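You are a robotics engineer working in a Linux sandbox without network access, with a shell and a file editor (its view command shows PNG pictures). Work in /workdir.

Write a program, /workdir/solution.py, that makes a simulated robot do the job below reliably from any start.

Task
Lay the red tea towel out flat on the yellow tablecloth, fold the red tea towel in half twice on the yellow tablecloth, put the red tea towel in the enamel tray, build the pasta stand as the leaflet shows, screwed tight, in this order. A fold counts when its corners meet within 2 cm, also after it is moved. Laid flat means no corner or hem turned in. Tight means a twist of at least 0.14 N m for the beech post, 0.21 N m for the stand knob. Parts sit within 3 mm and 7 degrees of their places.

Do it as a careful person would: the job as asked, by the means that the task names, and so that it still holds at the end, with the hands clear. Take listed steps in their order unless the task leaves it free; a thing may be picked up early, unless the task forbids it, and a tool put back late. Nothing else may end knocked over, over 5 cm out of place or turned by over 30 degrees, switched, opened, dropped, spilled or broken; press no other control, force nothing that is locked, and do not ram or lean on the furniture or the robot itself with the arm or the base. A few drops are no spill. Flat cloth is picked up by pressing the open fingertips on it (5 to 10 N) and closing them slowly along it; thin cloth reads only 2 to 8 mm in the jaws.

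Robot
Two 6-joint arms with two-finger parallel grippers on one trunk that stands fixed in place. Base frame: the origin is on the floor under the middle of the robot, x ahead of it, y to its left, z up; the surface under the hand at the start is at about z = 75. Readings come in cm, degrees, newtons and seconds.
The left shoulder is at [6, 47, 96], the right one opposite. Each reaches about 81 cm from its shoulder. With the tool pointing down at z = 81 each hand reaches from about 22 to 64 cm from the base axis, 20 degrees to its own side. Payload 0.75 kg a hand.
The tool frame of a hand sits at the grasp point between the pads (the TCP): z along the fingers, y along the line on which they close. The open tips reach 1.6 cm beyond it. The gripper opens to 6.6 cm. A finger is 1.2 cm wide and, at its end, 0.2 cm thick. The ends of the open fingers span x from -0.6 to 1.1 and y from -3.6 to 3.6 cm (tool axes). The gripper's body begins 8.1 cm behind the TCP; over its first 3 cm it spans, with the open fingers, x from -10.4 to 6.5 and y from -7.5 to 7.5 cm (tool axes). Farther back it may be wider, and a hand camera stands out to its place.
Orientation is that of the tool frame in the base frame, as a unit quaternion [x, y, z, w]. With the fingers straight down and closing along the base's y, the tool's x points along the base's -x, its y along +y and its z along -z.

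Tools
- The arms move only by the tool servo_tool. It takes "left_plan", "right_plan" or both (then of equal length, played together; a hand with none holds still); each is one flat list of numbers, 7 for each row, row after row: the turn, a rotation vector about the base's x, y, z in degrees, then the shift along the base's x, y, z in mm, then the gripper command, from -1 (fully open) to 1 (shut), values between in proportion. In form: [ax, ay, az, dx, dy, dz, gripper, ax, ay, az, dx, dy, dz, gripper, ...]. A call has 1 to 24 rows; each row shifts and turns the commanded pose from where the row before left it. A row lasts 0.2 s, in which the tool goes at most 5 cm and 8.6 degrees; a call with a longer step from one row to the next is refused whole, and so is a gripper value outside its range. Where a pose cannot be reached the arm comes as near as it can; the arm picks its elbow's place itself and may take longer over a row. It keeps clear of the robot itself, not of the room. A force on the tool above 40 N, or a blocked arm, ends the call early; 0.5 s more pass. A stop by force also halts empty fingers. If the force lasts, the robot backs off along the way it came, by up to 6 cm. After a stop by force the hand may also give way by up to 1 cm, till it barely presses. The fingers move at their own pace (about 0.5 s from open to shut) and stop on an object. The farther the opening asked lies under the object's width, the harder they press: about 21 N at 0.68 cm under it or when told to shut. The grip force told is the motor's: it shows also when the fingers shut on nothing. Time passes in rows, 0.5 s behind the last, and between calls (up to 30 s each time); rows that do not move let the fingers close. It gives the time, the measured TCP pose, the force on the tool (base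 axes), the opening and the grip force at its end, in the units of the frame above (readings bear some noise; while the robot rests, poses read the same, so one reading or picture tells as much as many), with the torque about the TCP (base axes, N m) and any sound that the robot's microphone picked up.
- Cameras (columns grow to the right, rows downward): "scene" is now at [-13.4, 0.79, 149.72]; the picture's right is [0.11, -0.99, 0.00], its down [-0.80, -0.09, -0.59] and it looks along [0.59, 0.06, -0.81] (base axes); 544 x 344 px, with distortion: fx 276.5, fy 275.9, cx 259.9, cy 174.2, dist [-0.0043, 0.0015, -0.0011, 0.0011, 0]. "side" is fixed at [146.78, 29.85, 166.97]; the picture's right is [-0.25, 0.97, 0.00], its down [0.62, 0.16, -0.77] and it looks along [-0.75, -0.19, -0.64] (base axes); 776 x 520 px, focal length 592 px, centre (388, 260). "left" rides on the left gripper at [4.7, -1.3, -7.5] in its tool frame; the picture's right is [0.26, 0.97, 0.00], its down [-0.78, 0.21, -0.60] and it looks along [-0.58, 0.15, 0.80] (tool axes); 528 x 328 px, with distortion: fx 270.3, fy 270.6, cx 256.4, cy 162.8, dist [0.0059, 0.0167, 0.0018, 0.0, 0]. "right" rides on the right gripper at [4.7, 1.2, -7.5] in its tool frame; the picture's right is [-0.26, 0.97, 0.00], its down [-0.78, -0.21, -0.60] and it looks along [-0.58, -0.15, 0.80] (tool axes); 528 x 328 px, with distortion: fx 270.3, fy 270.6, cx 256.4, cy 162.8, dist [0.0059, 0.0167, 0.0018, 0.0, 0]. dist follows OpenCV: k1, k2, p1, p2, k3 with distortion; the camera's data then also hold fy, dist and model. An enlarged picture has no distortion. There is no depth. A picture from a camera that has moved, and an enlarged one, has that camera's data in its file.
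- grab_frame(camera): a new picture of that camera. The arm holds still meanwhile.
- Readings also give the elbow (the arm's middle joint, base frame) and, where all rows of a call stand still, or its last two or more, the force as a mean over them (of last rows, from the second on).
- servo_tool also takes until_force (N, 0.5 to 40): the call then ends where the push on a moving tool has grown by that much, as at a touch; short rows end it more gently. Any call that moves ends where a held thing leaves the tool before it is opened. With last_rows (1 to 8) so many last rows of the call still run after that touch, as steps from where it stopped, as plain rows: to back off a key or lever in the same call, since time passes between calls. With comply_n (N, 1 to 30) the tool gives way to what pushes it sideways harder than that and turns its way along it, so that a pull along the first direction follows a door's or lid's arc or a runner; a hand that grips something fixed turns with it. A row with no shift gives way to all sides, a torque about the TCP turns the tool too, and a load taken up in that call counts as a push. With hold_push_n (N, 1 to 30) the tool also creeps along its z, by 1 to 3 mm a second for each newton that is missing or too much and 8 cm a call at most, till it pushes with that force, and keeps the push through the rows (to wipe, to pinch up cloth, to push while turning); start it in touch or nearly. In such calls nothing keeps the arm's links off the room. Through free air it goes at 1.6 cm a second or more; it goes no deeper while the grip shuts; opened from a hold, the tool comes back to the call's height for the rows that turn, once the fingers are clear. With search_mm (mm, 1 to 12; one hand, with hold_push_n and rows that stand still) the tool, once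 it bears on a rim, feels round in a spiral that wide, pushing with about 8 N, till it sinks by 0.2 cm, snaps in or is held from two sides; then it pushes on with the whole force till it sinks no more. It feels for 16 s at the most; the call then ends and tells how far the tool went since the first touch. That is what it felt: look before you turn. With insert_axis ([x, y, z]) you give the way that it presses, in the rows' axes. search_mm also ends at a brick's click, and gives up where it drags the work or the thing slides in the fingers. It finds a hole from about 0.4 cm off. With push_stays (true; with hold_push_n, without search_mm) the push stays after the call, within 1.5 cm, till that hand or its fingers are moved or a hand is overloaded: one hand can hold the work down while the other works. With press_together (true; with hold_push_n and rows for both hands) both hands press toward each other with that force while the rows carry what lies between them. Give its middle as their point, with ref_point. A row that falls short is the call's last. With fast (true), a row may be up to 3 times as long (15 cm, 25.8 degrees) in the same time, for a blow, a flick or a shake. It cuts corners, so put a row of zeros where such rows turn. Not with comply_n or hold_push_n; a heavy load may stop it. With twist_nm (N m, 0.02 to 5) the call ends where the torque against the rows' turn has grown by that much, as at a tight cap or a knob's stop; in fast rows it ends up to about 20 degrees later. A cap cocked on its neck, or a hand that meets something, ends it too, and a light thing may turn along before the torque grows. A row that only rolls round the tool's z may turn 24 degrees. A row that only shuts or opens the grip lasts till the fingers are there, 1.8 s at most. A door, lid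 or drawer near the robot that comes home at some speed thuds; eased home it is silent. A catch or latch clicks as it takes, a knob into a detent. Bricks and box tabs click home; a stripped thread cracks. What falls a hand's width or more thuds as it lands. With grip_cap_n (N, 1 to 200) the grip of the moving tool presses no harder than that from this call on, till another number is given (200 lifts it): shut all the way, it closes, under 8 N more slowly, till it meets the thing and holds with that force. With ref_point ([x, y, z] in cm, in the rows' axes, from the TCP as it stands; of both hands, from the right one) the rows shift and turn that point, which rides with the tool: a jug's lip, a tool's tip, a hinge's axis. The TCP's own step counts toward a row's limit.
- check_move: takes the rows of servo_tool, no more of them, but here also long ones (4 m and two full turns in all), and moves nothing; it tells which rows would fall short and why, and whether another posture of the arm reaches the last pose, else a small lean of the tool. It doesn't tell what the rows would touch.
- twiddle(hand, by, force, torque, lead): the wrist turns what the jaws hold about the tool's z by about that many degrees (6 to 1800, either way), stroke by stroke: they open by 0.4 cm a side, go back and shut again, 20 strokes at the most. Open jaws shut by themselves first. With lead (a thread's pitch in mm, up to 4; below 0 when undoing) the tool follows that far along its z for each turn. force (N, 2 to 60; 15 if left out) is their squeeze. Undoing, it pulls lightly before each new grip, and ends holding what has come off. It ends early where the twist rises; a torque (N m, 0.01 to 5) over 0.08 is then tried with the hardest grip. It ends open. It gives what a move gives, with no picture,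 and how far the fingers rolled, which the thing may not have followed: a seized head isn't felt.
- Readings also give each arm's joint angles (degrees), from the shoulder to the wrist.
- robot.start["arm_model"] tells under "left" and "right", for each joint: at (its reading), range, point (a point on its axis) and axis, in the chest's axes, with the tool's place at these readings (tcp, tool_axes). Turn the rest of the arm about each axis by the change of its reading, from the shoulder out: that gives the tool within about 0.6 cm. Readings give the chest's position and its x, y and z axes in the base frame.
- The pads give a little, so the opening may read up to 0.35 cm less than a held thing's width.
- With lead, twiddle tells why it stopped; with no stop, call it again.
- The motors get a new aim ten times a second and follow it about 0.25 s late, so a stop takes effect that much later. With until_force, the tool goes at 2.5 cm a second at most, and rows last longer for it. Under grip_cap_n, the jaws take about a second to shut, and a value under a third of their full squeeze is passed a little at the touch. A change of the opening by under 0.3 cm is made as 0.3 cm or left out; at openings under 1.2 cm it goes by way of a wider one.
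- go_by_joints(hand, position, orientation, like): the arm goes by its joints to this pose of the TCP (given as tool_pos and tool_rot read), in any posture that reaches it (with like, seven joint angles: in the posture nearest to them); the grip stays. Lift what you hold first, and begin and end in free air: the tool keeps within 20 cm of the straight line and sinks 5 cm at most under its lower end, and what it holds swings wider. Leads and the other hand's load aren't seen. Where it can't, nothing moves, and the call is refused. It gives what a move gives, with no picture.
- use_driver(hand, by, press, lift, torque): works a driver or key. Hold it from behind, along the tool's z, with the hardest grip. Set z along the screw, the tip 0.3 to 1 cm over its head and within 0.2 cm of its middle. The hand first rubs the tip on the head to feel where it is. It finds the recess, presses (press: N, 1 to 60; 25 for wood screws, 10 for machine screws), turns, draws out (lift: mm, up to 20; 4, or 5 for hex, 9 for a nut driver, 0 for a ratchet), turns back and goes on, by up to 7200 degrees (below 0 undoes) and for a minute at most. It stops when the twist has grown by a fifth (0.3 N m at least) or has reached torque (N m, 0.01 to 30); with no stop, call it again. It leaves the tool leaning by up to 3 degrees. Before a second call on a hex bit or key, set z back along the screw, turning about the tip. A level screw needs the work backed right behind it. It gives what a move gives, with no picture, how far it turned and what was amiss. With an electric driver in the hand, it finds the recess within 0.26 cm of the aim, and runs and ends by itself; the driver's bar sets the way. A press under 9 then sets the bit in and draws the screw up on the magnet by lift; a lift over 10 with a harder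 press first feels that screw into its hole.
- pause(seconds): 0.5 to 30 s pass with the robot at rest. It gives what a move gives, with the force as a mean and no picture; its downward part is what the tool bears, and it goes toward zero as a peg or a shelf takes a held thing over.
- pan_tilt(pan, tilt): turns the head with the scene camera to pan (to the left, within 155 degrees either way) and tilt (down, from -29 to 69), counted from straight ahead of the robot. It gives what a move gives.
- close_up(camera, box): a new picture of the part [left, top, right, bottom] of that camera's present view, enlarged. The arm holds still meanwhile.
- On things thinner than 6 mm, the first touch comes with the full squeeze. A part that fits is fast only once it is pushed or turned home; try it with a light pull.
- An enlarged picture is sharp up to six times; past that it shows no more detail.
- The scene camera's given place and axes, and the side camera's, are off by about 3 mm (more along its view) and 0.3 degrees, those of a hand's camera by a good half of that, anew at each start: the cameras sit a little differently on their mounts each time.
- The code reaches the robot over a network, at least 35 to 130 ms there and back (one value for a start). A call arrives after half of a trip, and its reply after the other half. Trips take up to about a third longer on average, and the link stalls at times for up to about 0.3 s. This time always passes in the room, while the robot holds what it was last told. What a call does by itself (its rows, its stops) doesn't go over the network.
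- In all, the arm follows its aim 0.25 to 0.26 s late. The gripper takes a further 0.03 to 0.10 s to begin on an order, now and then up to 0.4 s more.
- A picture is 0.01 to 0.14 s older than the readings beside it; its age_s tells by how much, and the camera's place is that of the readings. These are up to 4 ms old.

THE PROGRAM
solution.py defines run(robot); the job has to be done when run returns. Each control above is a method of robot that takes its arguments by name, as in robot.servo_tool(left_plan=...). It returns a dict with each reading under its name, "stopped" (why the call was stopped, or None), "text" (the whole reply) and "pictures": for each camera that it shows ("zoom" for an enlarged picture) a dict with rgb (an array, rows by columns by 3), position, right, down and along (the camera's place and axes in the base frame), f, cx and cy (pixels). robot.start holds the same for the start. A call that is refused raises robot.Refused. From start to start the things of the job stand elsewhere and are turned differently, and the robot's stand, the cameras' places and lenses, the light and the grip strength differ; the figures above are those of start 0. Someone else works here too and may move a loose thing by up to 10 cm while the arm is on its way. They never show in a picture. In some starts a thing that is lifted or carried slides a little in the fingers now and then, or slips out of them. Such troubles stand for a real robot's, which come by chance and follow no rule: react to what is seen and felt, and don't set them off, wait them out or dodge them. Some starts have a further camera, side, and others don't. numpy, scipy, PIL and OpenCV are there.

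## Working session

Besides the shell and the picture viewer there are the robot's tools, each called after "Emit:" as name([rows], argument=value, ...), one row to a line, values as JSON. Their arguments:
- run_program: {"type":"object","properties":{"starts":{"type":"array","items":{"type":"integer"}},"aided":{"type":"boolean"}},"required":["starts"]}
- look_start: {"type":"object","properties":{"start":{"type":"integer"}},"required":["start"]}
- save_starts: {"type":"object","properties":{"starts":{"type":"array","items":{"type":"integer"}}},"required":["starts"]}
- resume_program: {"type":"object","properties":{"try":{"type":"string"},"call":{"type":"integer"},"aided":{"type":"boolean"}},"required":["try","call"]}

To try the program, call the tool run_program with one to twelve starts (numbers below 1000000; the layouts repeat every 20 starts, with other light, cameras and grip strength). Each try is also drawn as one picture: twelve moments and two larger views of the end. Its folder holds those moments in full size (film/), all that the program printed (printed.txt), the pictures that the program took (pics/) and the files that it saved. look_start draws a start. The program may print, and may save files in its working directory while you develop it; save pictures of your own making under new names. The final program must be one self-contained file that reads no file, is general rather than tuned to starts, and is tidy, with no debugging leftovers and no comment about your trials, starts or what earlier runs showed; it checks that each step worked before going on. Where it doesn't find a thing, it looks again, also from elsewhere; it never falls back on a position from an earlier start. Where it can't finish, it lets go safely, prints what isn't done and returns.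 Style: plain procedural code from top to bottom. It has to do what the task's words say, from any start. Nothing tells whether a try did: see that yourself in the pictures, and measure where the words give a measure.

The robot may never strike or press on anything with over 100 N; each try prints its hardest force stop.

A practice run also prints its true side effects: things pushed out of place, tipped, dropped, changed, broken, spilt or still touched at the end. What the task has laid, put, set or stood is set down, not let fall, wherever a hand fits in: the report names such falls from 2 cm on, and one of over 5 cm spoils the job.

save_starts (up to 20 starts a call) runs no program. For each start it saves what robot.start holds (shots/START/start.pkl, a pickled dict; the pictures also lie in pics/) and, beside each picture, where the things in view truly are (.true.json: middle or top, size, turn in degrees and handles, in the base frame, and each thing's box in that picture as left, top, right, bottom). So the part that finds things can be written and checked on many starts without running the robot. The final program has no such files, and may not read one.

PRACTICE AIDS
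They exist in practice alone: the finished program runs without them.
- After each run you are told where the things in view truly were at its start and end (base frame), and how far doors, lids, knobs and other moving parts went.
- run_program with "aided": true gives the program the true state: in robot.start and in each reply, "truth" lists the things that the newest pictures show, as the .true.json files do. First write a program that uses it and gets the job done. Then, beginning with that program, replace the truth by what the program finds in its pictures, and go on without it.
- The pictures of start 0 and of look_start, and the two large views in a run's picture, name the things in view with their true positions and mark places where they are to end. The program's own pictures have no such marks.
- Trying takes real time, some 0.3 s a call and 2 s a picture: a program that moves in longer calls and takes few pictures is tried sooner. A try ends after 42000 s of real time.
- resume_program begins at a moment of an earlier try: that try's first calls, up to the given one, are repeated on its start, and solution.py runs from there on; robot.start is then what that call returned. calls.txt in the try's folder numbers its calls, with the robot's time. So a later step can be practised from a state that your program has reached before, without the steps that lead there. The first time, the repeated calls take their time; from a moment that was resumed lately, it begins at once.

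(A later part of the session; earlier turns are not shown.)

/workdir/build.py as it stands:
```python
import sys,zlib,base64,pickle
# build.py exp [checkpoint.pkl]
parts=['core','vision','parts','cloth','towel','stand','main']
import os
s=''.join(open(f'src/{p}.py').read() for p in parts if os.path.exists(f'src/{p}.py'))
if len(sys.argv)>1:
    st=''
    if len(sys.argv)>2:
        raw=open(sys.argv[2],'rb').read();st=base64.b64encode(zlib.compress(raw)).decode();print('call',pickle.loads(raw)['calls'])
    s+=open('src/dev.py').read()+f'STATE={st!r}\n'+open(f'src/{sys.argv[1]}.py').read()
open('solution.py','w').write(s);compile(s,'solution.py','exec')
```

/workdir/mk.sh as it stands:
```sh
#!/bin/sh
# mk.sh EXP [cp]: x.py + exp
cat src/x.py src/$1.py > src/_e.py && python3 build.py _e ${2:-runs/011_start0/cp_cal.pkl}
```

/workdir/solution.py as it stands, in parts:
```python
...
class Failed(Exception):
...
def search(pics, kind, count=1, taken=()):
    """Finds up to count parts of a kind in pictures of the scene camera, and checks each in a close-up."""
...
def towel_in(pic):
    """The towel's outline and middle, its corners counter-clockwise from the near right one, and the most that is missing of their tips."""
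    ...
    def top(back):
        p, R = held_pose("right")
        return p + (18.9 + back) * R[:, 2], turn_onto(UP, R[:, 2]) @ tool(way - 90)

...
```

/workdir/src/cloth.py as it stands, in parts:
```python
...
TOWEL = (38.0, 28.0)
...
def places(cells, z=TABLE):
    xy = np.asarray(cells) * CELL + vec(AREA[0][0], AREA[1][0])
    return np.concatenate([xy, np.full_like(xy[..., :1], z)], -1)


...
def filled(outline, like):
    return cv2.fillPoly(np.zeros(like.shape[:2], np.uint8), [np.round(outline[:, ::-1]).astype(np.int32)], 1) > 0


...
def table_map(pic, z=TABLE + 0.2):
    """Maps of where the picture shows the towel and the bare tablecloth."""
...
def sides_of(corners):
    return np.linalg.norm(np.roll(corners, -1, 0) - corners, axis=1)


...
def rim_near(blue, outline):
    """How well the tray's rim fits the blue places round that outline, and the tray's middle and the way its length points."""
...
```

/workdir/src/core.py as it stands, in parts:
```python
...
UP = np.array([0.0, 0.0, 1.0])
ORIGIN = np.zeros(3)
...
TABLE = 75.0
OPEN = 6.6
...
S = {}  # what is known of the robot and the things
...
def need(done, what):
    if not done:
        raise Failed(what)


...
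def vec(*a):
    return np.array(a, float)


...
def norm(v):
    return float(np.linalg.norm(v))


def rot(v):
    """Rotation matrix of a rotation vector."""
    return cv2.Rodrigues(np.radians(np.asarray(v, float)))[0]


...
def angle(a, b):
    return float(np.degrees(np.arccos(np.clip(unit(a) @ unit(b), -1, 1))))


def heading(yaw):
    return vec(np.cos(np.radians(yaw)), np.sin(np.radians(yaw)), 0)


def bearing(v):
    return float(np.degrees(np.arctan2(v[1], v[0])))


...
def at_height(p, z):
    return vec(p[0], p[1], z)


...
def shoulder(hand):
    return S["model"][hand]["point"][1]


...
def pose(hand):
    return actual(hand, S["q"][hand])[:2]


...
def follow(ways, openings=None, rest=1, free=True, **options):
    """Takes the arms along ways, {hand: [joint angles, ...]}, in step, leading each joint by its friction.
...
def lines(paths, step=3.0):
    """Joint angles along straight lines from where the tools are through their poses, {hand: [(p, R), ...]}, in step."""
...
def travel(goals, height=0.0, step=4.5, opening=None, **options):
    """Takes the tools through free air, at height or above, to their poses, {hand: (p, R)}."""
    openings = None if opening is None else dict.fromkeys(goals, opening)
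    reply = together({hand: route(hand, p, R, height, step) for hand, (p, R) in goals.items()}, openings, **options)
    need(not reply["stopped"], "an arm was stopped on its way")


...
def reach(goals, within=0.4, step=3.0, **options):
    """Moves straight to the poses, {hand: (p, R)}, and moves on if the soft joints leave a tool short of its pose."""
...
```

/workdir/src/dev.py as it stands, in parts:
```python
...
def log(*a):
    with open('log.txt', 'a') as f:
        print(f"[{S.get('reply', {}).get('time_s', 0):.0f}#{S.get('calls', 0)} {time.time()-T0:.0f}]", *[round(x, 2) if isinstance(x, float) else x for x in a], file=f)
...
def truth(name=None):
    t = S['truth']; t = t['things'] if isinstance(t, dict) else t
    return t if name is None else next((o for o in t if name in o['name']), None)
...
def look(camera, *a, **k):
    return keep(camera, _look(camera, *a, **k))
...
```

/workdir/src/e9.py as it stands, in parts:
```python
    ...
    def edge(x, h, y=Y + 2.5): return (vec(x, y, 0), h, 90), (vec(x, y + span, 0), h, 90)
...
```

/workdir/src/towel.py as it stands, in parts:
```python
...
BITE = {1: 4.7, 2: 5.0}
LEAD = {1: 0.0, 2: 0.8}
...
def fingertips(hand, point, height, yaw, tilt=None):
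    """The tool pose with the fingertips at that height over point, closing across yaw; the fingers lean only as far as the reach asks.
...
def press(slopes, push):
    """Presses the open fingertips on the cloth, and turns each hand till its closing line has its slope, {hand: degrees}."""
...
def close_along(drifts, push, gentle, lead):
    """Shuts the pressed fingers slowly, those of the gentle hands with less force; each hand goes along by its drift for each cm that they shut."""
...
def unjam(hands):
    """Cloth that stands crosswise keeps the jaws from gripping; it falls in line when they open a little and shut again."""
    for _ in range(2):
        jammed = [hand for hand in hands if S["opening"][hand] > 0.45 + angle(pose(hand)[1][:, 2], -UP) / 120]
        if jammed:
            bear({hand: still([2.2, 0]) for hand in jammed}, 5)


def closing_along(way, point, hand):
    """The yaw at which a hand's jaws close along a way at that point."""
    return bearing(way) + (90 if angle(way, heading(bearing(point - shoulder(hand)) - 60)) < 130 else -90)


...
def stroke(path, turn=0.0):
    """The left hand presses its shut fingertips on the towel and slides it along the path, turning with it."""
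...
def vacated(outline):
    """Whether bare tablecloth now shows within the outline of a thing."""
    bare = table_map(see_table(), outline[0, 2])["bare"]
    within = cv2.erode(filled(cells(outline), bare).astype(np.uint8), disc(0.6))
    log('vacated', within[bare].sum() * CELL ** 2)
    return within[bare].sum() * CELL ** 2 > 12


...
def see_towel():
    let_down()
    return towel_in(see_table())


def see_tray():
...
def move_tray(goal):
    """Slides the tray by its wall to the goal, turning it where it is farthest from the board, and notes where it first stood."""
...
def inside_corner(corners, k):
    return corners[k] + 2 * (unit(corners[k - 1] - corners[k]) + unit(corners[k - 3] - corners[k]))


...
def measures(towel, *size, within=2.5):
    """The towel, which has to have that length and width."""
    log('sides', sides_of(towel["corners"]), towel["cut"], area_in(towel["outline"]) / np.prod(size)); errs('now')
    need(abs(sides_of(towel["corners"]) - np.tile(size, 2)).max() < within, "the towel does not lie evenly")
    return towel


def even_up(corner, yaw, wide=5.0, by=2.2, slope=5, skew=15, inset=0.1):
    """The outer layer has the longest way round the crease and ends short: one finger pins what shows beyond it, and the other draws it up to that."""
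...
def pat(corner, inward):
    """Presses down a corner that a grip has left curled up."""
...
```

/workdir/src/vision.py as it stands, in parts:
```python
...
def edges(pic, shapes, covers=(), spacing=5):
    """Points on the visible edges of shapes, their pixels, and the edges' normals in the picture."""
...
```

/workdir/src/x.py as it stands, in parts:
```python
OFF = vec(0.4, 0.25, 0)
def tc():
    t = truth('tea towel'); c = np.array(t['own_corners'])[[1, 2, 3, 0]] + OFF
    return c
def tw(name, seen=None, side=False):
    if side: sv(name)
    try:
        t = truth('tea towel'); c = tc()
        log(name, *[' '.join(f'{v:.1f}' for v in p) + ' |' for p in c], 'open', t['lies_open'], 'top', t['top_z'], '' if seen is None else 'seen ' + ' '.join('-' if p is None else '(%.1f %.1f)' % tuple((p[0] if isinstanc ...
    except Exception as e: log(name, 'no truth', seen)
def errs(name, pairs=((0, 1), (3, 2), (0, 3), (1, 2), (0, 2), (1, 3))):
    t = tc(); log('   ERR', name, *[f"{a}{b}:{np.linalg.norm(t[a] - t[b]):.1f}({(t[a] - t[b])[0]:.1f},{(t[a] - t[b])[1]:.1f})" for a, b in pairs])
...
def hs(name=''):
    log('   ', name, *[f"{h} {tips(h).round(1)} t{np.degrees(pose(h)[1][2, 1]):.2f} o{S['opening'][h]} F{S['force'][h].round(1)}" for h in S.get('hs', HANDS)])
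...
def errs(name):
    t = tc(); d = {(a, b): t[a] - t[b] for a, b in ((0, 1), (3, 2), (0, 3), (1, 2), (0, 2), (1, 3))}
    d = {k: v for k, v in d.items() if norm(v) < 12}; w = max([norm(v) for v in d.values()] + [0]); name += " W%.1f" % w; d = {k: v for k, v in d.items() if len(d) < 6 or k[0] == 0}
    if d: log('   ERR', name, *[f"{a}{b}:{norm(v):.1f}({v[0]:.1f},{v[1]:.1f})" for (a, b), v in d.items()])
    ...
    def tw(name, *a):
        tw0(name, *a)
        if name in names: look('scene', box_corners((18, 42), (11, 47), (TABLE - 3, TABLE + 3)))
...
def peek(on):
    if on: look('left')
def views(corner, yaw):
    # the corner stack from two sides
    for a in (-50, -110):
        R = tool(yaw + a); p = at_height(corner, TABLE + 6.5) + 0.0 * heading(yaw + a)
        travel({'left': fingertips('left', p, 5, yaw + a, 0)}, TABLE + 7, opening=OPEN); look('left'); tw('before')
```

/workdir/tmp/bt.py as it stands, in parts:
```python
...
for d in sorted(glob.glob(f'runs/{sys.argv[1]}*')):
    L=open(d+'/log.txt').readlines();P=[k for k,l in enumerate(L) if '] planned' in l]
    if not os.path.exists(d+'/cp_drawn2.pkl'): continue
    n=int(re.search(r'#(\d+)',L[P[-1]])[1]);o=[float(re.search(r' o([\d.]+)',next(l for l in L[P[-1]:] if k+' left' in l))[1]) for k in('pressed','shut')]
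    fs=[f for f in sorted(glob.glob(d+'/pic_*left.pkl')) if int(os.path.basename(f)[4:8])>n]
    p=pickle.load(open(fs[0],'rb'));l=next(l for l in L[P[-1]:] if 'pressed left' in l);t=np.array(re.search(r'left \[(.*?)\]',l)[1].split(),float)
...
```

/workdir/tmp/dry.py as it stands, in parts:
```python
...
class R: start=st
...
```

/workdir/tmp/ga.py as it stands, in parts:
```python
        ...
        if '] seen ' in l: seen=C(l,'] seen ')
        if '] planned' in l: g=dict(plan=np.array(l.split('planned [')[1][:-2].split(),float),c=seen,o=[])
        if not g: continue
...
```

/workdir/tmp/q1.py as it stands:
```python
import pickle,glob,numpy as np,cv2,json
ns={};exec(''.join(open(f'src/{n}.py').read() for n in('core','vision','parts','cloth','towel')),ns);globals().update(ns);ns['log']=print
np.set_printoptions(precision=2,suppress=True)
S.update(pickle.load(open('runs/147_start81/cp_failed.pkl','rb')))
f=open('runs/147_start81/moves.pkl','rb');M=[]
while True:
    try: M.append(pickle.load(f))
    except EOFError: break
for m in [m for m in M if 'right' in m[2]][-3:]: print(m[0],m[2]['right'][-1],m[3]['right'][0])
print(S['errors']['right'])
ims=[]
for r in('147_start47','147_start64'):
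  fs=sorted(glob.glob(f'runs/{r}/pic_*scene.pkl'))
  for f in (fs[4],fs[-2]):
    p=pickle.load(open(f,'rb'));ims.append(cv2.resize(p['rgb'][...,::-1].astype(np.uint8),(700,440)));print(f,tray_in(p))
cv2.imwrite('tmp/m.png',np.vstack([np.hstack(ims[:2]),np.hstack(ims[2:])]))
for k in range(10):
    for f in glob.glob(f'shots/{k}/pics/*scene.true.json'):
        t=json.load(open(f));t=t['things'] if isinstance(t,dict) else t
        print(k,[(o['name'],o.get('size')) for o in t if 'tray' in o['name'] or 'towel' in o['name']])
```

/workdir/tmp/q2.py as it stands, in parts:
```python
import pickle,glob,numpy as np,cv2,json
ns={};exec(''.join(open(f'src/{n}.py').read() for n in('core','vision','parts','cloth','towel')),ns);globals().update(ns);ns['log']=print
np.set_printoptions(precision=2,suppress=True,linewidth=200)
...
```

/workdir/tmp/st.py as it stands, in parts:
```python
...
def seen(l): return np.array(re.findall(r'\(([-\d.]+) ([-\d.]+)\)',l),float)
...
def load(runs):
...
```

```bash
cd /workdir && cat > tmp/e1.py <<'E'
import sys; sys.path.append('tmp'); from ed import F
with F('core') as f:
    f.rep('''    tilt = rot((e[9], e[10], 0))
    return tilt @ (p - shoulder(hand)) + shoulder(hand) + e[6:9], tilt @ R, J''','''    tilt, pivot = rot((e[9], e[10], 0)), S["model"][hand]["point"][1]
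    return tilt @ (p - pivot) + pivot + e[6:9], tilt @ R, J''')
    f.rep('''    return S["model"][hand]["point"][1]\n''','''    return S["model"][hand]["point"][1] + S["errors"][hand][6:9]\n''')
    f.rep('bearing(m["point"][4] - shoulder(hand))','bearing(m["point"][4] - m["point"][1])')
with F('cloth') as f:
    f.rep('''            blue = bluer - redder - np.median((bluer - redder)[filled(outline, white) & white])
            found.append(rim_near(np.clip(blue, 0, 0.2) * ~m["towel"], outline))''','''            blue = bluer - redder - lighter / 3
            found.append(rim_near(np.clip(blue - np.median(blue[filled(outline, white) & white]), 0, 0.3) * ~m["towel"], outline))''')
with F('towel') as f:
    f.rep('BITE = {1: 4.7, 2: 5.0}\nLEAD = {1: 0.0, 2: 0.8}','BITE = {1: 4.9, 2: 4.3}\nLEAD = {1: 0.0, 2: 0.4}\nSPARE = {1: vec(0.85, 1.45), 2: vec(0.2, 0.2)}')
    f.fn('hover','''
def approach(goals, opening):
    """Brings the hands to a little above their poses, and makes sure that the towel still lies as last seen."""
    travel({hand: (p - 0.7 * at_height(R[:, 2], 0) + 4 * UP, R) for hand, (p, R) in goals.items()}, TABLE + 8, opening=opening)
    need(not vacated(S["towel"]), "the towel has been moved")


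def descend(goals):
    """Lowers the fingertips to their poses 0.7 cm over the towel; leaning fingers slide forward as they press, and stay back by that."""
    reach({hand: (p - 0.7 * at_height(R[:, 2], 0), R) for hand, (p, R) in goals.items()}, 0.4, 2.0)


def hover(goals):
    approach(goals, 0)
    descend(goals)
''')
    f.rep('hover({"left": fingertips("left", path[0], 0.7, yaws[0])}, 0)','hover({"left": fingertips("left", path[0], 0.7, yaws[0])})')
    f.rep('for hand, point in zip(("right", "left"), pair)}, 0)','for hand, point in zip(("right", "left"), pair)})')
    f.fn('gather','''
def edge_off(hand, point, inward):
    """How much farther inward than point the hand's own camera shows the towel's edge."""
    shown = places(np.argwhere(table_map(look(hand))["towel"])) - point
    along = (shown @ inward)[(abs(shown @ np.cross(UP, inward)) < 0.8) & (abs(shown @ inward) < 2.5)]
    off = np.percentile(along, 3) - 0.15 if len(along) > 25 else 0.0
    log('edge off', hand, off, len(along))
    return off * (abs(off) < 1.6)


def gather(edges, layers=1, gentle=(), bite=5.4, lead=0.0, exact=False):
    """Takes the cloth by its edge, {hand: (point, the way inward)}: one finger pins it that far in, and the other sweeps the edge up to that."""
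    goals, slopes, gap = {}, {}, min(OPEN - bite, 1.3)
    for hand, (point, inward) in edges.items():
        goals[hand] = fingertips(hand, point + (bite - gap) / 2 * inward, 0.7, closing_along(inward, point, max(edges)))
        slopes[hand] = max(0.8 * layers - 0.3, 0) * np.sign(goals[hand][1][:, 1] @ inward)
    approach(goals, bite + gap)
    descend({hand: (p + (exact and edge_off(hand, *edges[hand])) * edges[hand][1], R) for hand, (p, R) in goals.items()})
    press(slopes, 7)
    hs("pressed"); peek(layers == 2)
    close_along({hand: inward / 2 for hand, (_, inward) in edges.items()}, 7, gentle, lead)
    need(min(S["opening"][hand] for hand in edges) > 0.15, "a hand did not get hold of the towel")
''')
    f.rep('bite=BITE[layers], lead=LEAD[layers])','bite=BITE[layers], lead=LEAD[layers], exact=True)')
    f.rep('''    else:
        follow(lines({hand: [(pose(hand)[0] + 0.5 * UP''','''    else:
        unjam(["left"], 0.95)
        follow(lines({hand: [(pose(hand)[0] + 0.5 * UP''')
    f.rep('def unjam(hands):','def unjam(hands, most=0.45):')
    f.rep('> 0.45 + angle(','> most + angle(')
    f.rep('0.5, -20, vec(0.6, 0.9))','0.5, -20, SPARE[1])')
    f.rep('length, -0.5, 9, vec(0.5, 0.5))','length, -0.2, 9, SPARE[2])')
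    f.rep('''            stroke(inside_corner(corners, 0) + np.array([ORIGIN, goal - corners[0]]), -np.clip(bearing(corners[1] - corners[0]), -35, 35))''',
          '''            leading = 3 * (bearing(goal - corners[0]) % 360 < 150)
            stroke(inside_corner(corners, leading) + np.array([ORIGIN, goal - corners[0]]), -np.clip(bearing(corners[1] - corners[0]), -35, 35))''')
    f.fn('even_up_on_table','''
def see_packet():
    """The corners of the rectangle that the twice folded towel fills."""
    box = cv2.boxPoints(cv2.minAreaRect(see_towel()["outline"][:, :2].astype(np.float32)))
    corners = np.array([at_height(p, TABLE) for p in sorted(box, key=lambda p: bearing(p - box.mean(0)))])
    log('packet', sides_of(corners)); errs('now')
    need(abs(sides_of(corners)[:2] - vec(*TOWEL[::-1]) / 2 - 0.5).max() < 3, "the towel is not folded evenly")
    return corners
''')
    f.rep('    attempt(even_up_on_table)\n','')
    f.rep('''    corners = measures(see_towel(), TOWEL[1] / 2, TOWEL[0] / 2)["corners"]
    move_tray((vec(corners[:, 0].max() + 4 ''','''    corners = see_packet()
    move_tray((vec(corners[:, 0].max() + 3.7 ''')
    f.rep('''    corners, (middle, yaw) = see_towel()["corners"], see_tray()''','''    corners, (middle, yaw) = see_packet(), see_tray()''')
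    f.rep('gather({"left": (corners[1:3].mean(0), -out)}, 4,','gather({"left": (corners[1:3].mean(0) - 0.3 * out, -out)}, 4,')
E
python3 tmp/e1.py
cat > src/t3.py <<'E'
LIMIT = 5200
K = START % 20 + 10 * (START // 20 % 2)
SPARE[1] = [vec(0.85, 1.45), vec(0.6, 1.7)][K % 2]
BITE[2] = (4.0, 4.3, 4.6)[K % 3]
SPARE[2] = vec(1, 1) * (0.2, -0.2)[K // 2 % 2]
SLACK = (0.6, 1.2)[K // 4 % 2]
_lay = lay_flat
def lay_flat():
    if not S.get('said'): S['said'] = 1; log('VARIANT', SPARE[1][1], BITE[2], '%4.1f' % SPARE[2][0], SLACK)
    return _lay()
_attempt = attempt
def attempt(step, *a, tries=3):
    return _attempt(step, *a, tries=1 if step is fold_and_stow else 5 if step is lay_flat else 1 if step is draw_into_tray else tries)
def state(name, yaw):
    c = tc(); e = c - c[0]; o, l = e @ heading(yaw + 90), e @ heading(yaw); w = max(norm(a - b) for a in c for b in c)
    log('STATE %-5s o%5.1f%5.1f%5.1f l%5.1f%5.1f%5.1f z%4.1f%4.1f W%3.1f' % (name, *o[1:], *l[1:], *e[2:, 2], w)); return o, l, e[:, 2], w
def even_up_in_tray():
    middle, yaw = see_tray(); off = at_height(middle - OFF - truth('tray').get('centre', truth('tray').get('top')), 0); log('off', off)
    o, l, z, w = state('in', yaw)
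    if w > 6: return
    for k in range(3):
        gap = o[:3].max() - o[3]
        if gap > 0.8:
            inset = max(0.25, gap - 1.4)
            even_up(at_height(tc()[3] + off, 75.4), yaw - 90, by=gap - inset + SLACK, inset=inset); look('left'); o, l, z, w = state('jog', yaw)
        if z[3] > 1.0:
            pat(at_height(tc()[3] + off, 75.4), heading(yaw - 135)); o, l, z, w = state('pat', yaw)
        if w < 1.5 or gap <= 0.8: break
    views(tc()[3] + off, yaw - 90); tw('end')
E
python3 - <<'E'
import json,glob
t=json.load(open(glob.glob('/workdir/shots/0/pics/*scene.true.json')[0]));t=t['things'] if isinstance(t,dict) else t
print([o for o in t if 'tray' in o['name']])
E
python3 tmp/q1.py | grep -v size | head -12; cat tmp/d3.py | head -40
```

```text
[{'name': 'towel tray', 'top': [39.6, 48.6, 75.4], 'size': [18.9, 24.4], 'yaw': -75.0}]
155 [ 53.02  64.25  38.29  28.76  51.47 -47.67] [ 53.05  64.59  40.4   29.47  50.8  -48.45]
157 [ 58.56  14.62  95.8    0.72  72.7  -10.88] [ 58.69  14.17  93.05   0.18  74.64 -11.2 ]
162 [-15.97 -15.69 108.85   1.08  90.15  -0.45] [-14.76 -15.91 107.85   0.56  90.59   0.54]
[ 0.07  0.16 -0.35 -0.79 -3.21 -0.51 -1.7  -0.55  0.1  -0.25  0.22  0.05
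  0.01 -0.12]
rim [0.04, 0.005]
runs/147_start47/pic_0008_scene.pkl None
rim [0.04, 0.12, 0.127]
runs/147_start47/pic_0362_scene.pkl (array([54.36, 26.09, 75.  ]), np.float64(91.60508880615234))
rim [0.04]
runs/147_start64/pic_0008_scene.pkl None
rim [0.04, 0.231]
exec(open('/workdir/tmp/dry.py').read())
VERB=int(sys.argv[1]) if len(sys.argv)>1 else 0
H=(34,20,42,32,31,40,25,30); ROPE=(42,19,55,15,68,26,55,28); ROPE2=(26,14.5,45,14,68,26,45,28); TRI=(27,24,44,14,44,47,27,40); CR=(26,15,62,16,60,37,27,34); OV=(22,14,54,14,54,42,22,42); FL=(25.5,14.5,63,14.5,63,42.2,25.5,42.2)
seq=[H,ROPE,ROPE,ROPE2,TRI,OV,CR,CR,CR,OV,FL,FL,(22,14,35,14,35,42,22,42),(25,14,44,14,44,42,25,42),(25,14,44,14,44,42,25,42),
     (25.5,15,53,15,53,34,25.5,34),(22,13,31,13,31,32,22,32),(24.5,13,38.5,13,38.5,32,24.5,32)]; n=[0]
def pts(a): return np.c_[np.reshape(a,(-1,2)),np.full(len(a)//2,75.)]
def see_(pic):
    c=pts(seq[min(n[0],len(seq)-1)]); n[0]+=1; print('see',sys._getframe(2).f_code.co_name,c[:,:2].ravel()); return dict(pic=None,outline=np.vstack([np.linspace(a,b,80) for a,b in zip(c,np.roll(c,-1,0))]),corners=c,cut=0.2,middle=c.mean(0))
def close_(d,p,*a):
    for h in d:
        pp,RR=ns['pose'](h); ns['move'](h,pp+5.7*d[h]-0.6*ns['UP'],RR); S['opening'][h]=.3; S['grip'][h]=0
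no=lambda *a,**k:0
Z=np.zeros((320,390),bool); S['towel']=pts((1,2,3,4,5,9)); tray=[(np.array([40,48.,75]),10)]
_mt=ns['move_tray']; _lg=ns['let_go']
def lg(*h,**k):
    f=sys._getframe(1)
    if f.f_code.co_name=='move_tray': tray[0]=f.f_locals['goal']
    _lg(*h,**k)
T=Z.copy(); T[140:160,290:320]=1
ns.update(tw=no,towel_in=see_,errs=no,press=no,bear=no,close_along=close_,see_table=no,free_area=lambda m:(22.3,11.6),table_map=lambda p,z=0:dict(towel=T if z else Z,bare=Z),tray_in=lambda p:tray[0],let_go=lg,
  spread=lambda m:m-2.6,pattern_of=lambda t:[np.zeros(int(10*ns['sides_of'](t['corners'])[0]))]*5,top_check=no,overhang=lambda p,g:(pts((21.8,14.3,21.8,14.3+(27.5 if len(p[0])>330 else 19))),g),trailing=lambda l:np.array([l-3.2]*2),get_ready=lambda:ns['park'](),build_stand=no)
ns['setup']=no
ns['run'](R)
for hs_ in (['left'],['right'],['left','right']):
  for hh in (35,8):
    ns['travel']({h:ns['fingertips'](h,np.array([25,14+25*(h=='left'),75.]),hh,90) for h in hs_})
    for h in hs_: S['grip'][h]=0; S['opening'][h]=.3
    ns['let_down'](); print('let down',hs_)
```

```bash
cd /workdir && cat > tmp/names.py <<'E'
import ast,builtins,sys,symtable
s=open('/workdir/solution.py').read();top=symtable.symtable(s,'s','exec');g={x.get_name() for x in top.get_symbols() if x.is_assigned() or x.is_imported() or x.is_namespace()};used=set()
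def walk(t):
    for x in t.get_symbols():
        if x.is_referenced() and (x.is_global() or t is top):
            used.add(x.get_name())
            if x.get_name() not in g and not hasattr(builtins,x.get_name()): print('undefined',x.get_name(),'in',t.get_name())
        if len(sys.argv)>1 and t is not top and x.is_local() and not x.is_referenced() and x.get_name() not in('_','.0') and not any(x.get_name() in c.get_identifiers() for c in t.get_children()): print('unused',x.get_name(),'in',t.get_name())
    for c in t.get_children(): walk(c)
walk(top)
if len(sys.argv)>1: print('unused',g-used)
E
./mk.sh t3 && python3 tmp/names.py && cat > tmp/q3.py <<'E'
import pickle,glob,numpy as np,cv2,re,os
ns={};exec(''.join(open(f'src/{n}.py').read() for n in('core','vision','parts','cloth','towel')),ns);globals().update(ns);ns['log']=print;ns['errs']=ns['tw']=lambda *a:0
for d in sorted(glob.glob('runs/147*')):
    L=open(d+'/log.txt').readlines();P=[k for k,l in enumerate(L) if '] planned' in l]
    if not os.path.exists(d+'/cp_drawn2.pkl'): continue
    n=int(re.search(r'#(\d+)',L[P[-1]])[1]);pl=np.array(L[P[-1]].split('planned [')[1][:-2].split(),float)
    p=pickle.load(open([f for f in sorted(glob.glob(d+'/pic_*left.pkl')) if int(os.path.basename(f)[4:8])>n][0],'rb'));ns['look']=lambda h:p
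    edge_off(d[9:],vec(*pl[2:],75),heading(174))
    n=int(re.search(r'#(\d+)',[l for l in L if 'checkpoint fold2' in l][0])[1])
    p=pickle.load(open([f for f in sorted(glob.glob(d+'/pic_*scene.pkl')) if int(os.path.basename(f)[4:8])>n][0],'rb'));ns['see_towel']=lambda:towel_in(p)
    try: print(see_packet()[:,:2].round(1).ravel(),towel_in(p)['corners'][:,:2].round(1).ravel())
    except Failed as e: print(e)
E
python3 tmp/q3.py
```

```text
call 52
undefined back in top
undefined p in top
undefined R in top
undefined overhang in top_check
edge off start22 -0.10257295528394837 103
packet [19.69239656 19.12409355 19.69239656 19.12409355]
the towel is not folded evenly
edge off start25 -0.26387711746776454 108
packet [19.68074169 19.20965781 19.68074169 19.20965781]
the towel is not folded evenly
edge off start29 -0.26444480461386405 108
packet [14.57157112 19.47450408 14.57157088 19.47450027]
[23.8 14.  38.4 13.1 39.6 32.5 25.  33.4] [24.4 14.2 38.  13.4 39.3 32.2 24.7 33.4]
edge off start43 -0.2653699697004972 108
packet [18.98616802 18.99757932 18.98616796 18.99758028]
the towel is not folded evenly
edge off start46 0.3997942960175277 79
packet [14.59999847 20.         14.59999847 20.        ]
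[25.2  8.  39.8  8.  39.8 28.  25.2 28. ] [25.5  7.8 39.3  8.8 39.6 27.4 24.8 28.2]
edge off start47 -0.4389784606633824 115
packet [17. 19. 17. 19.]
[26.  13.2 43.  13.2 43.  32.2 26.  32.2] [25.7 13.1 39.3 14.  41.  31.2 25.5 32.4]
edge off start60 -0.13951769992624224 102
packet [14.11709922 20.48499743 14.11709922 20.48499743]
[24.2 12.8 38.3 12.2 39.2 32.7 25.1 33.3] [24.  12.8 38.3 13.2 39.  31.5 25.2 32.5]
edge off start64 -0.14029386785936873 104
packet [15.43712909 19.71877687 15.43712909 19.71877687]
[23.6 13.8 39.1 13.3 39.7 33.  24.3 33.5] [25.3 13.8 38.6 13.8 39.4 32.4 24.2 31.6]
edge off start68 -0.19055761988737152 104
packet [15.59999847 19.79999733 15.59999847 19.79999733]
[24.4 12.8 40.  12.8 40.  32.6 24.4 32.6] [26.  12.9 39.6 13.6 39.7 31.7 24.4 30.6]
edge off start80 -0.3233099205163371 111
packet [14.80000114 19.40000153 14.80000305 19.40000153]
[25.  12.8 39.8 12.8 39.8 32.2 25.  32.2] [29.2 13.  39.2 13.5 39.4 32.2 24.9 32.3]
edge off start84 -0.018920730922840023 99
packet [18.5093813  19.06708466 18.50938128 19.06708562]
the towel is not folded evenly
```

```bash
cd /workdir && cat > tmp/e1.py <<'E'
import sys; sys.path.append('tmp'); from ed import F
with F('towel') as f:
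    f.fn('see_packet','''
def see_packet():
    """The corners of the twice folded towel."""
    towel = see_towel()
    size = np.sort(cv2.minAreaRect(towel["outline"][:, :2].astype(np.float32))[1])
    log('packet', size); errs('now')
    need(abs(size - np.sort(TOWEL) / 2 - 0.5).max() < 3, "the towel is not folded evenly")
    return towel["corners"]
''')
    f.rep('corners[:, 0].max() + 3.7 ','corners[:, 0].max() + 4 ')
    f.rep('corners[1:3].mean(0) - 0.3 * out, -out)','corners[1:3].mean(0), -out)')
    f.rep('BITE = {1: 4.9, 2: 4.3}','BITE = {1: 4.7, 2: 3.9}')
with F('t3') as f: f.rep('(4.0, 4.3, 4.6)','(3.6, 3.9, 4.2)')
E
python3 tmp/e1.py; ./mk.sh t3
```

```text
call 52
```

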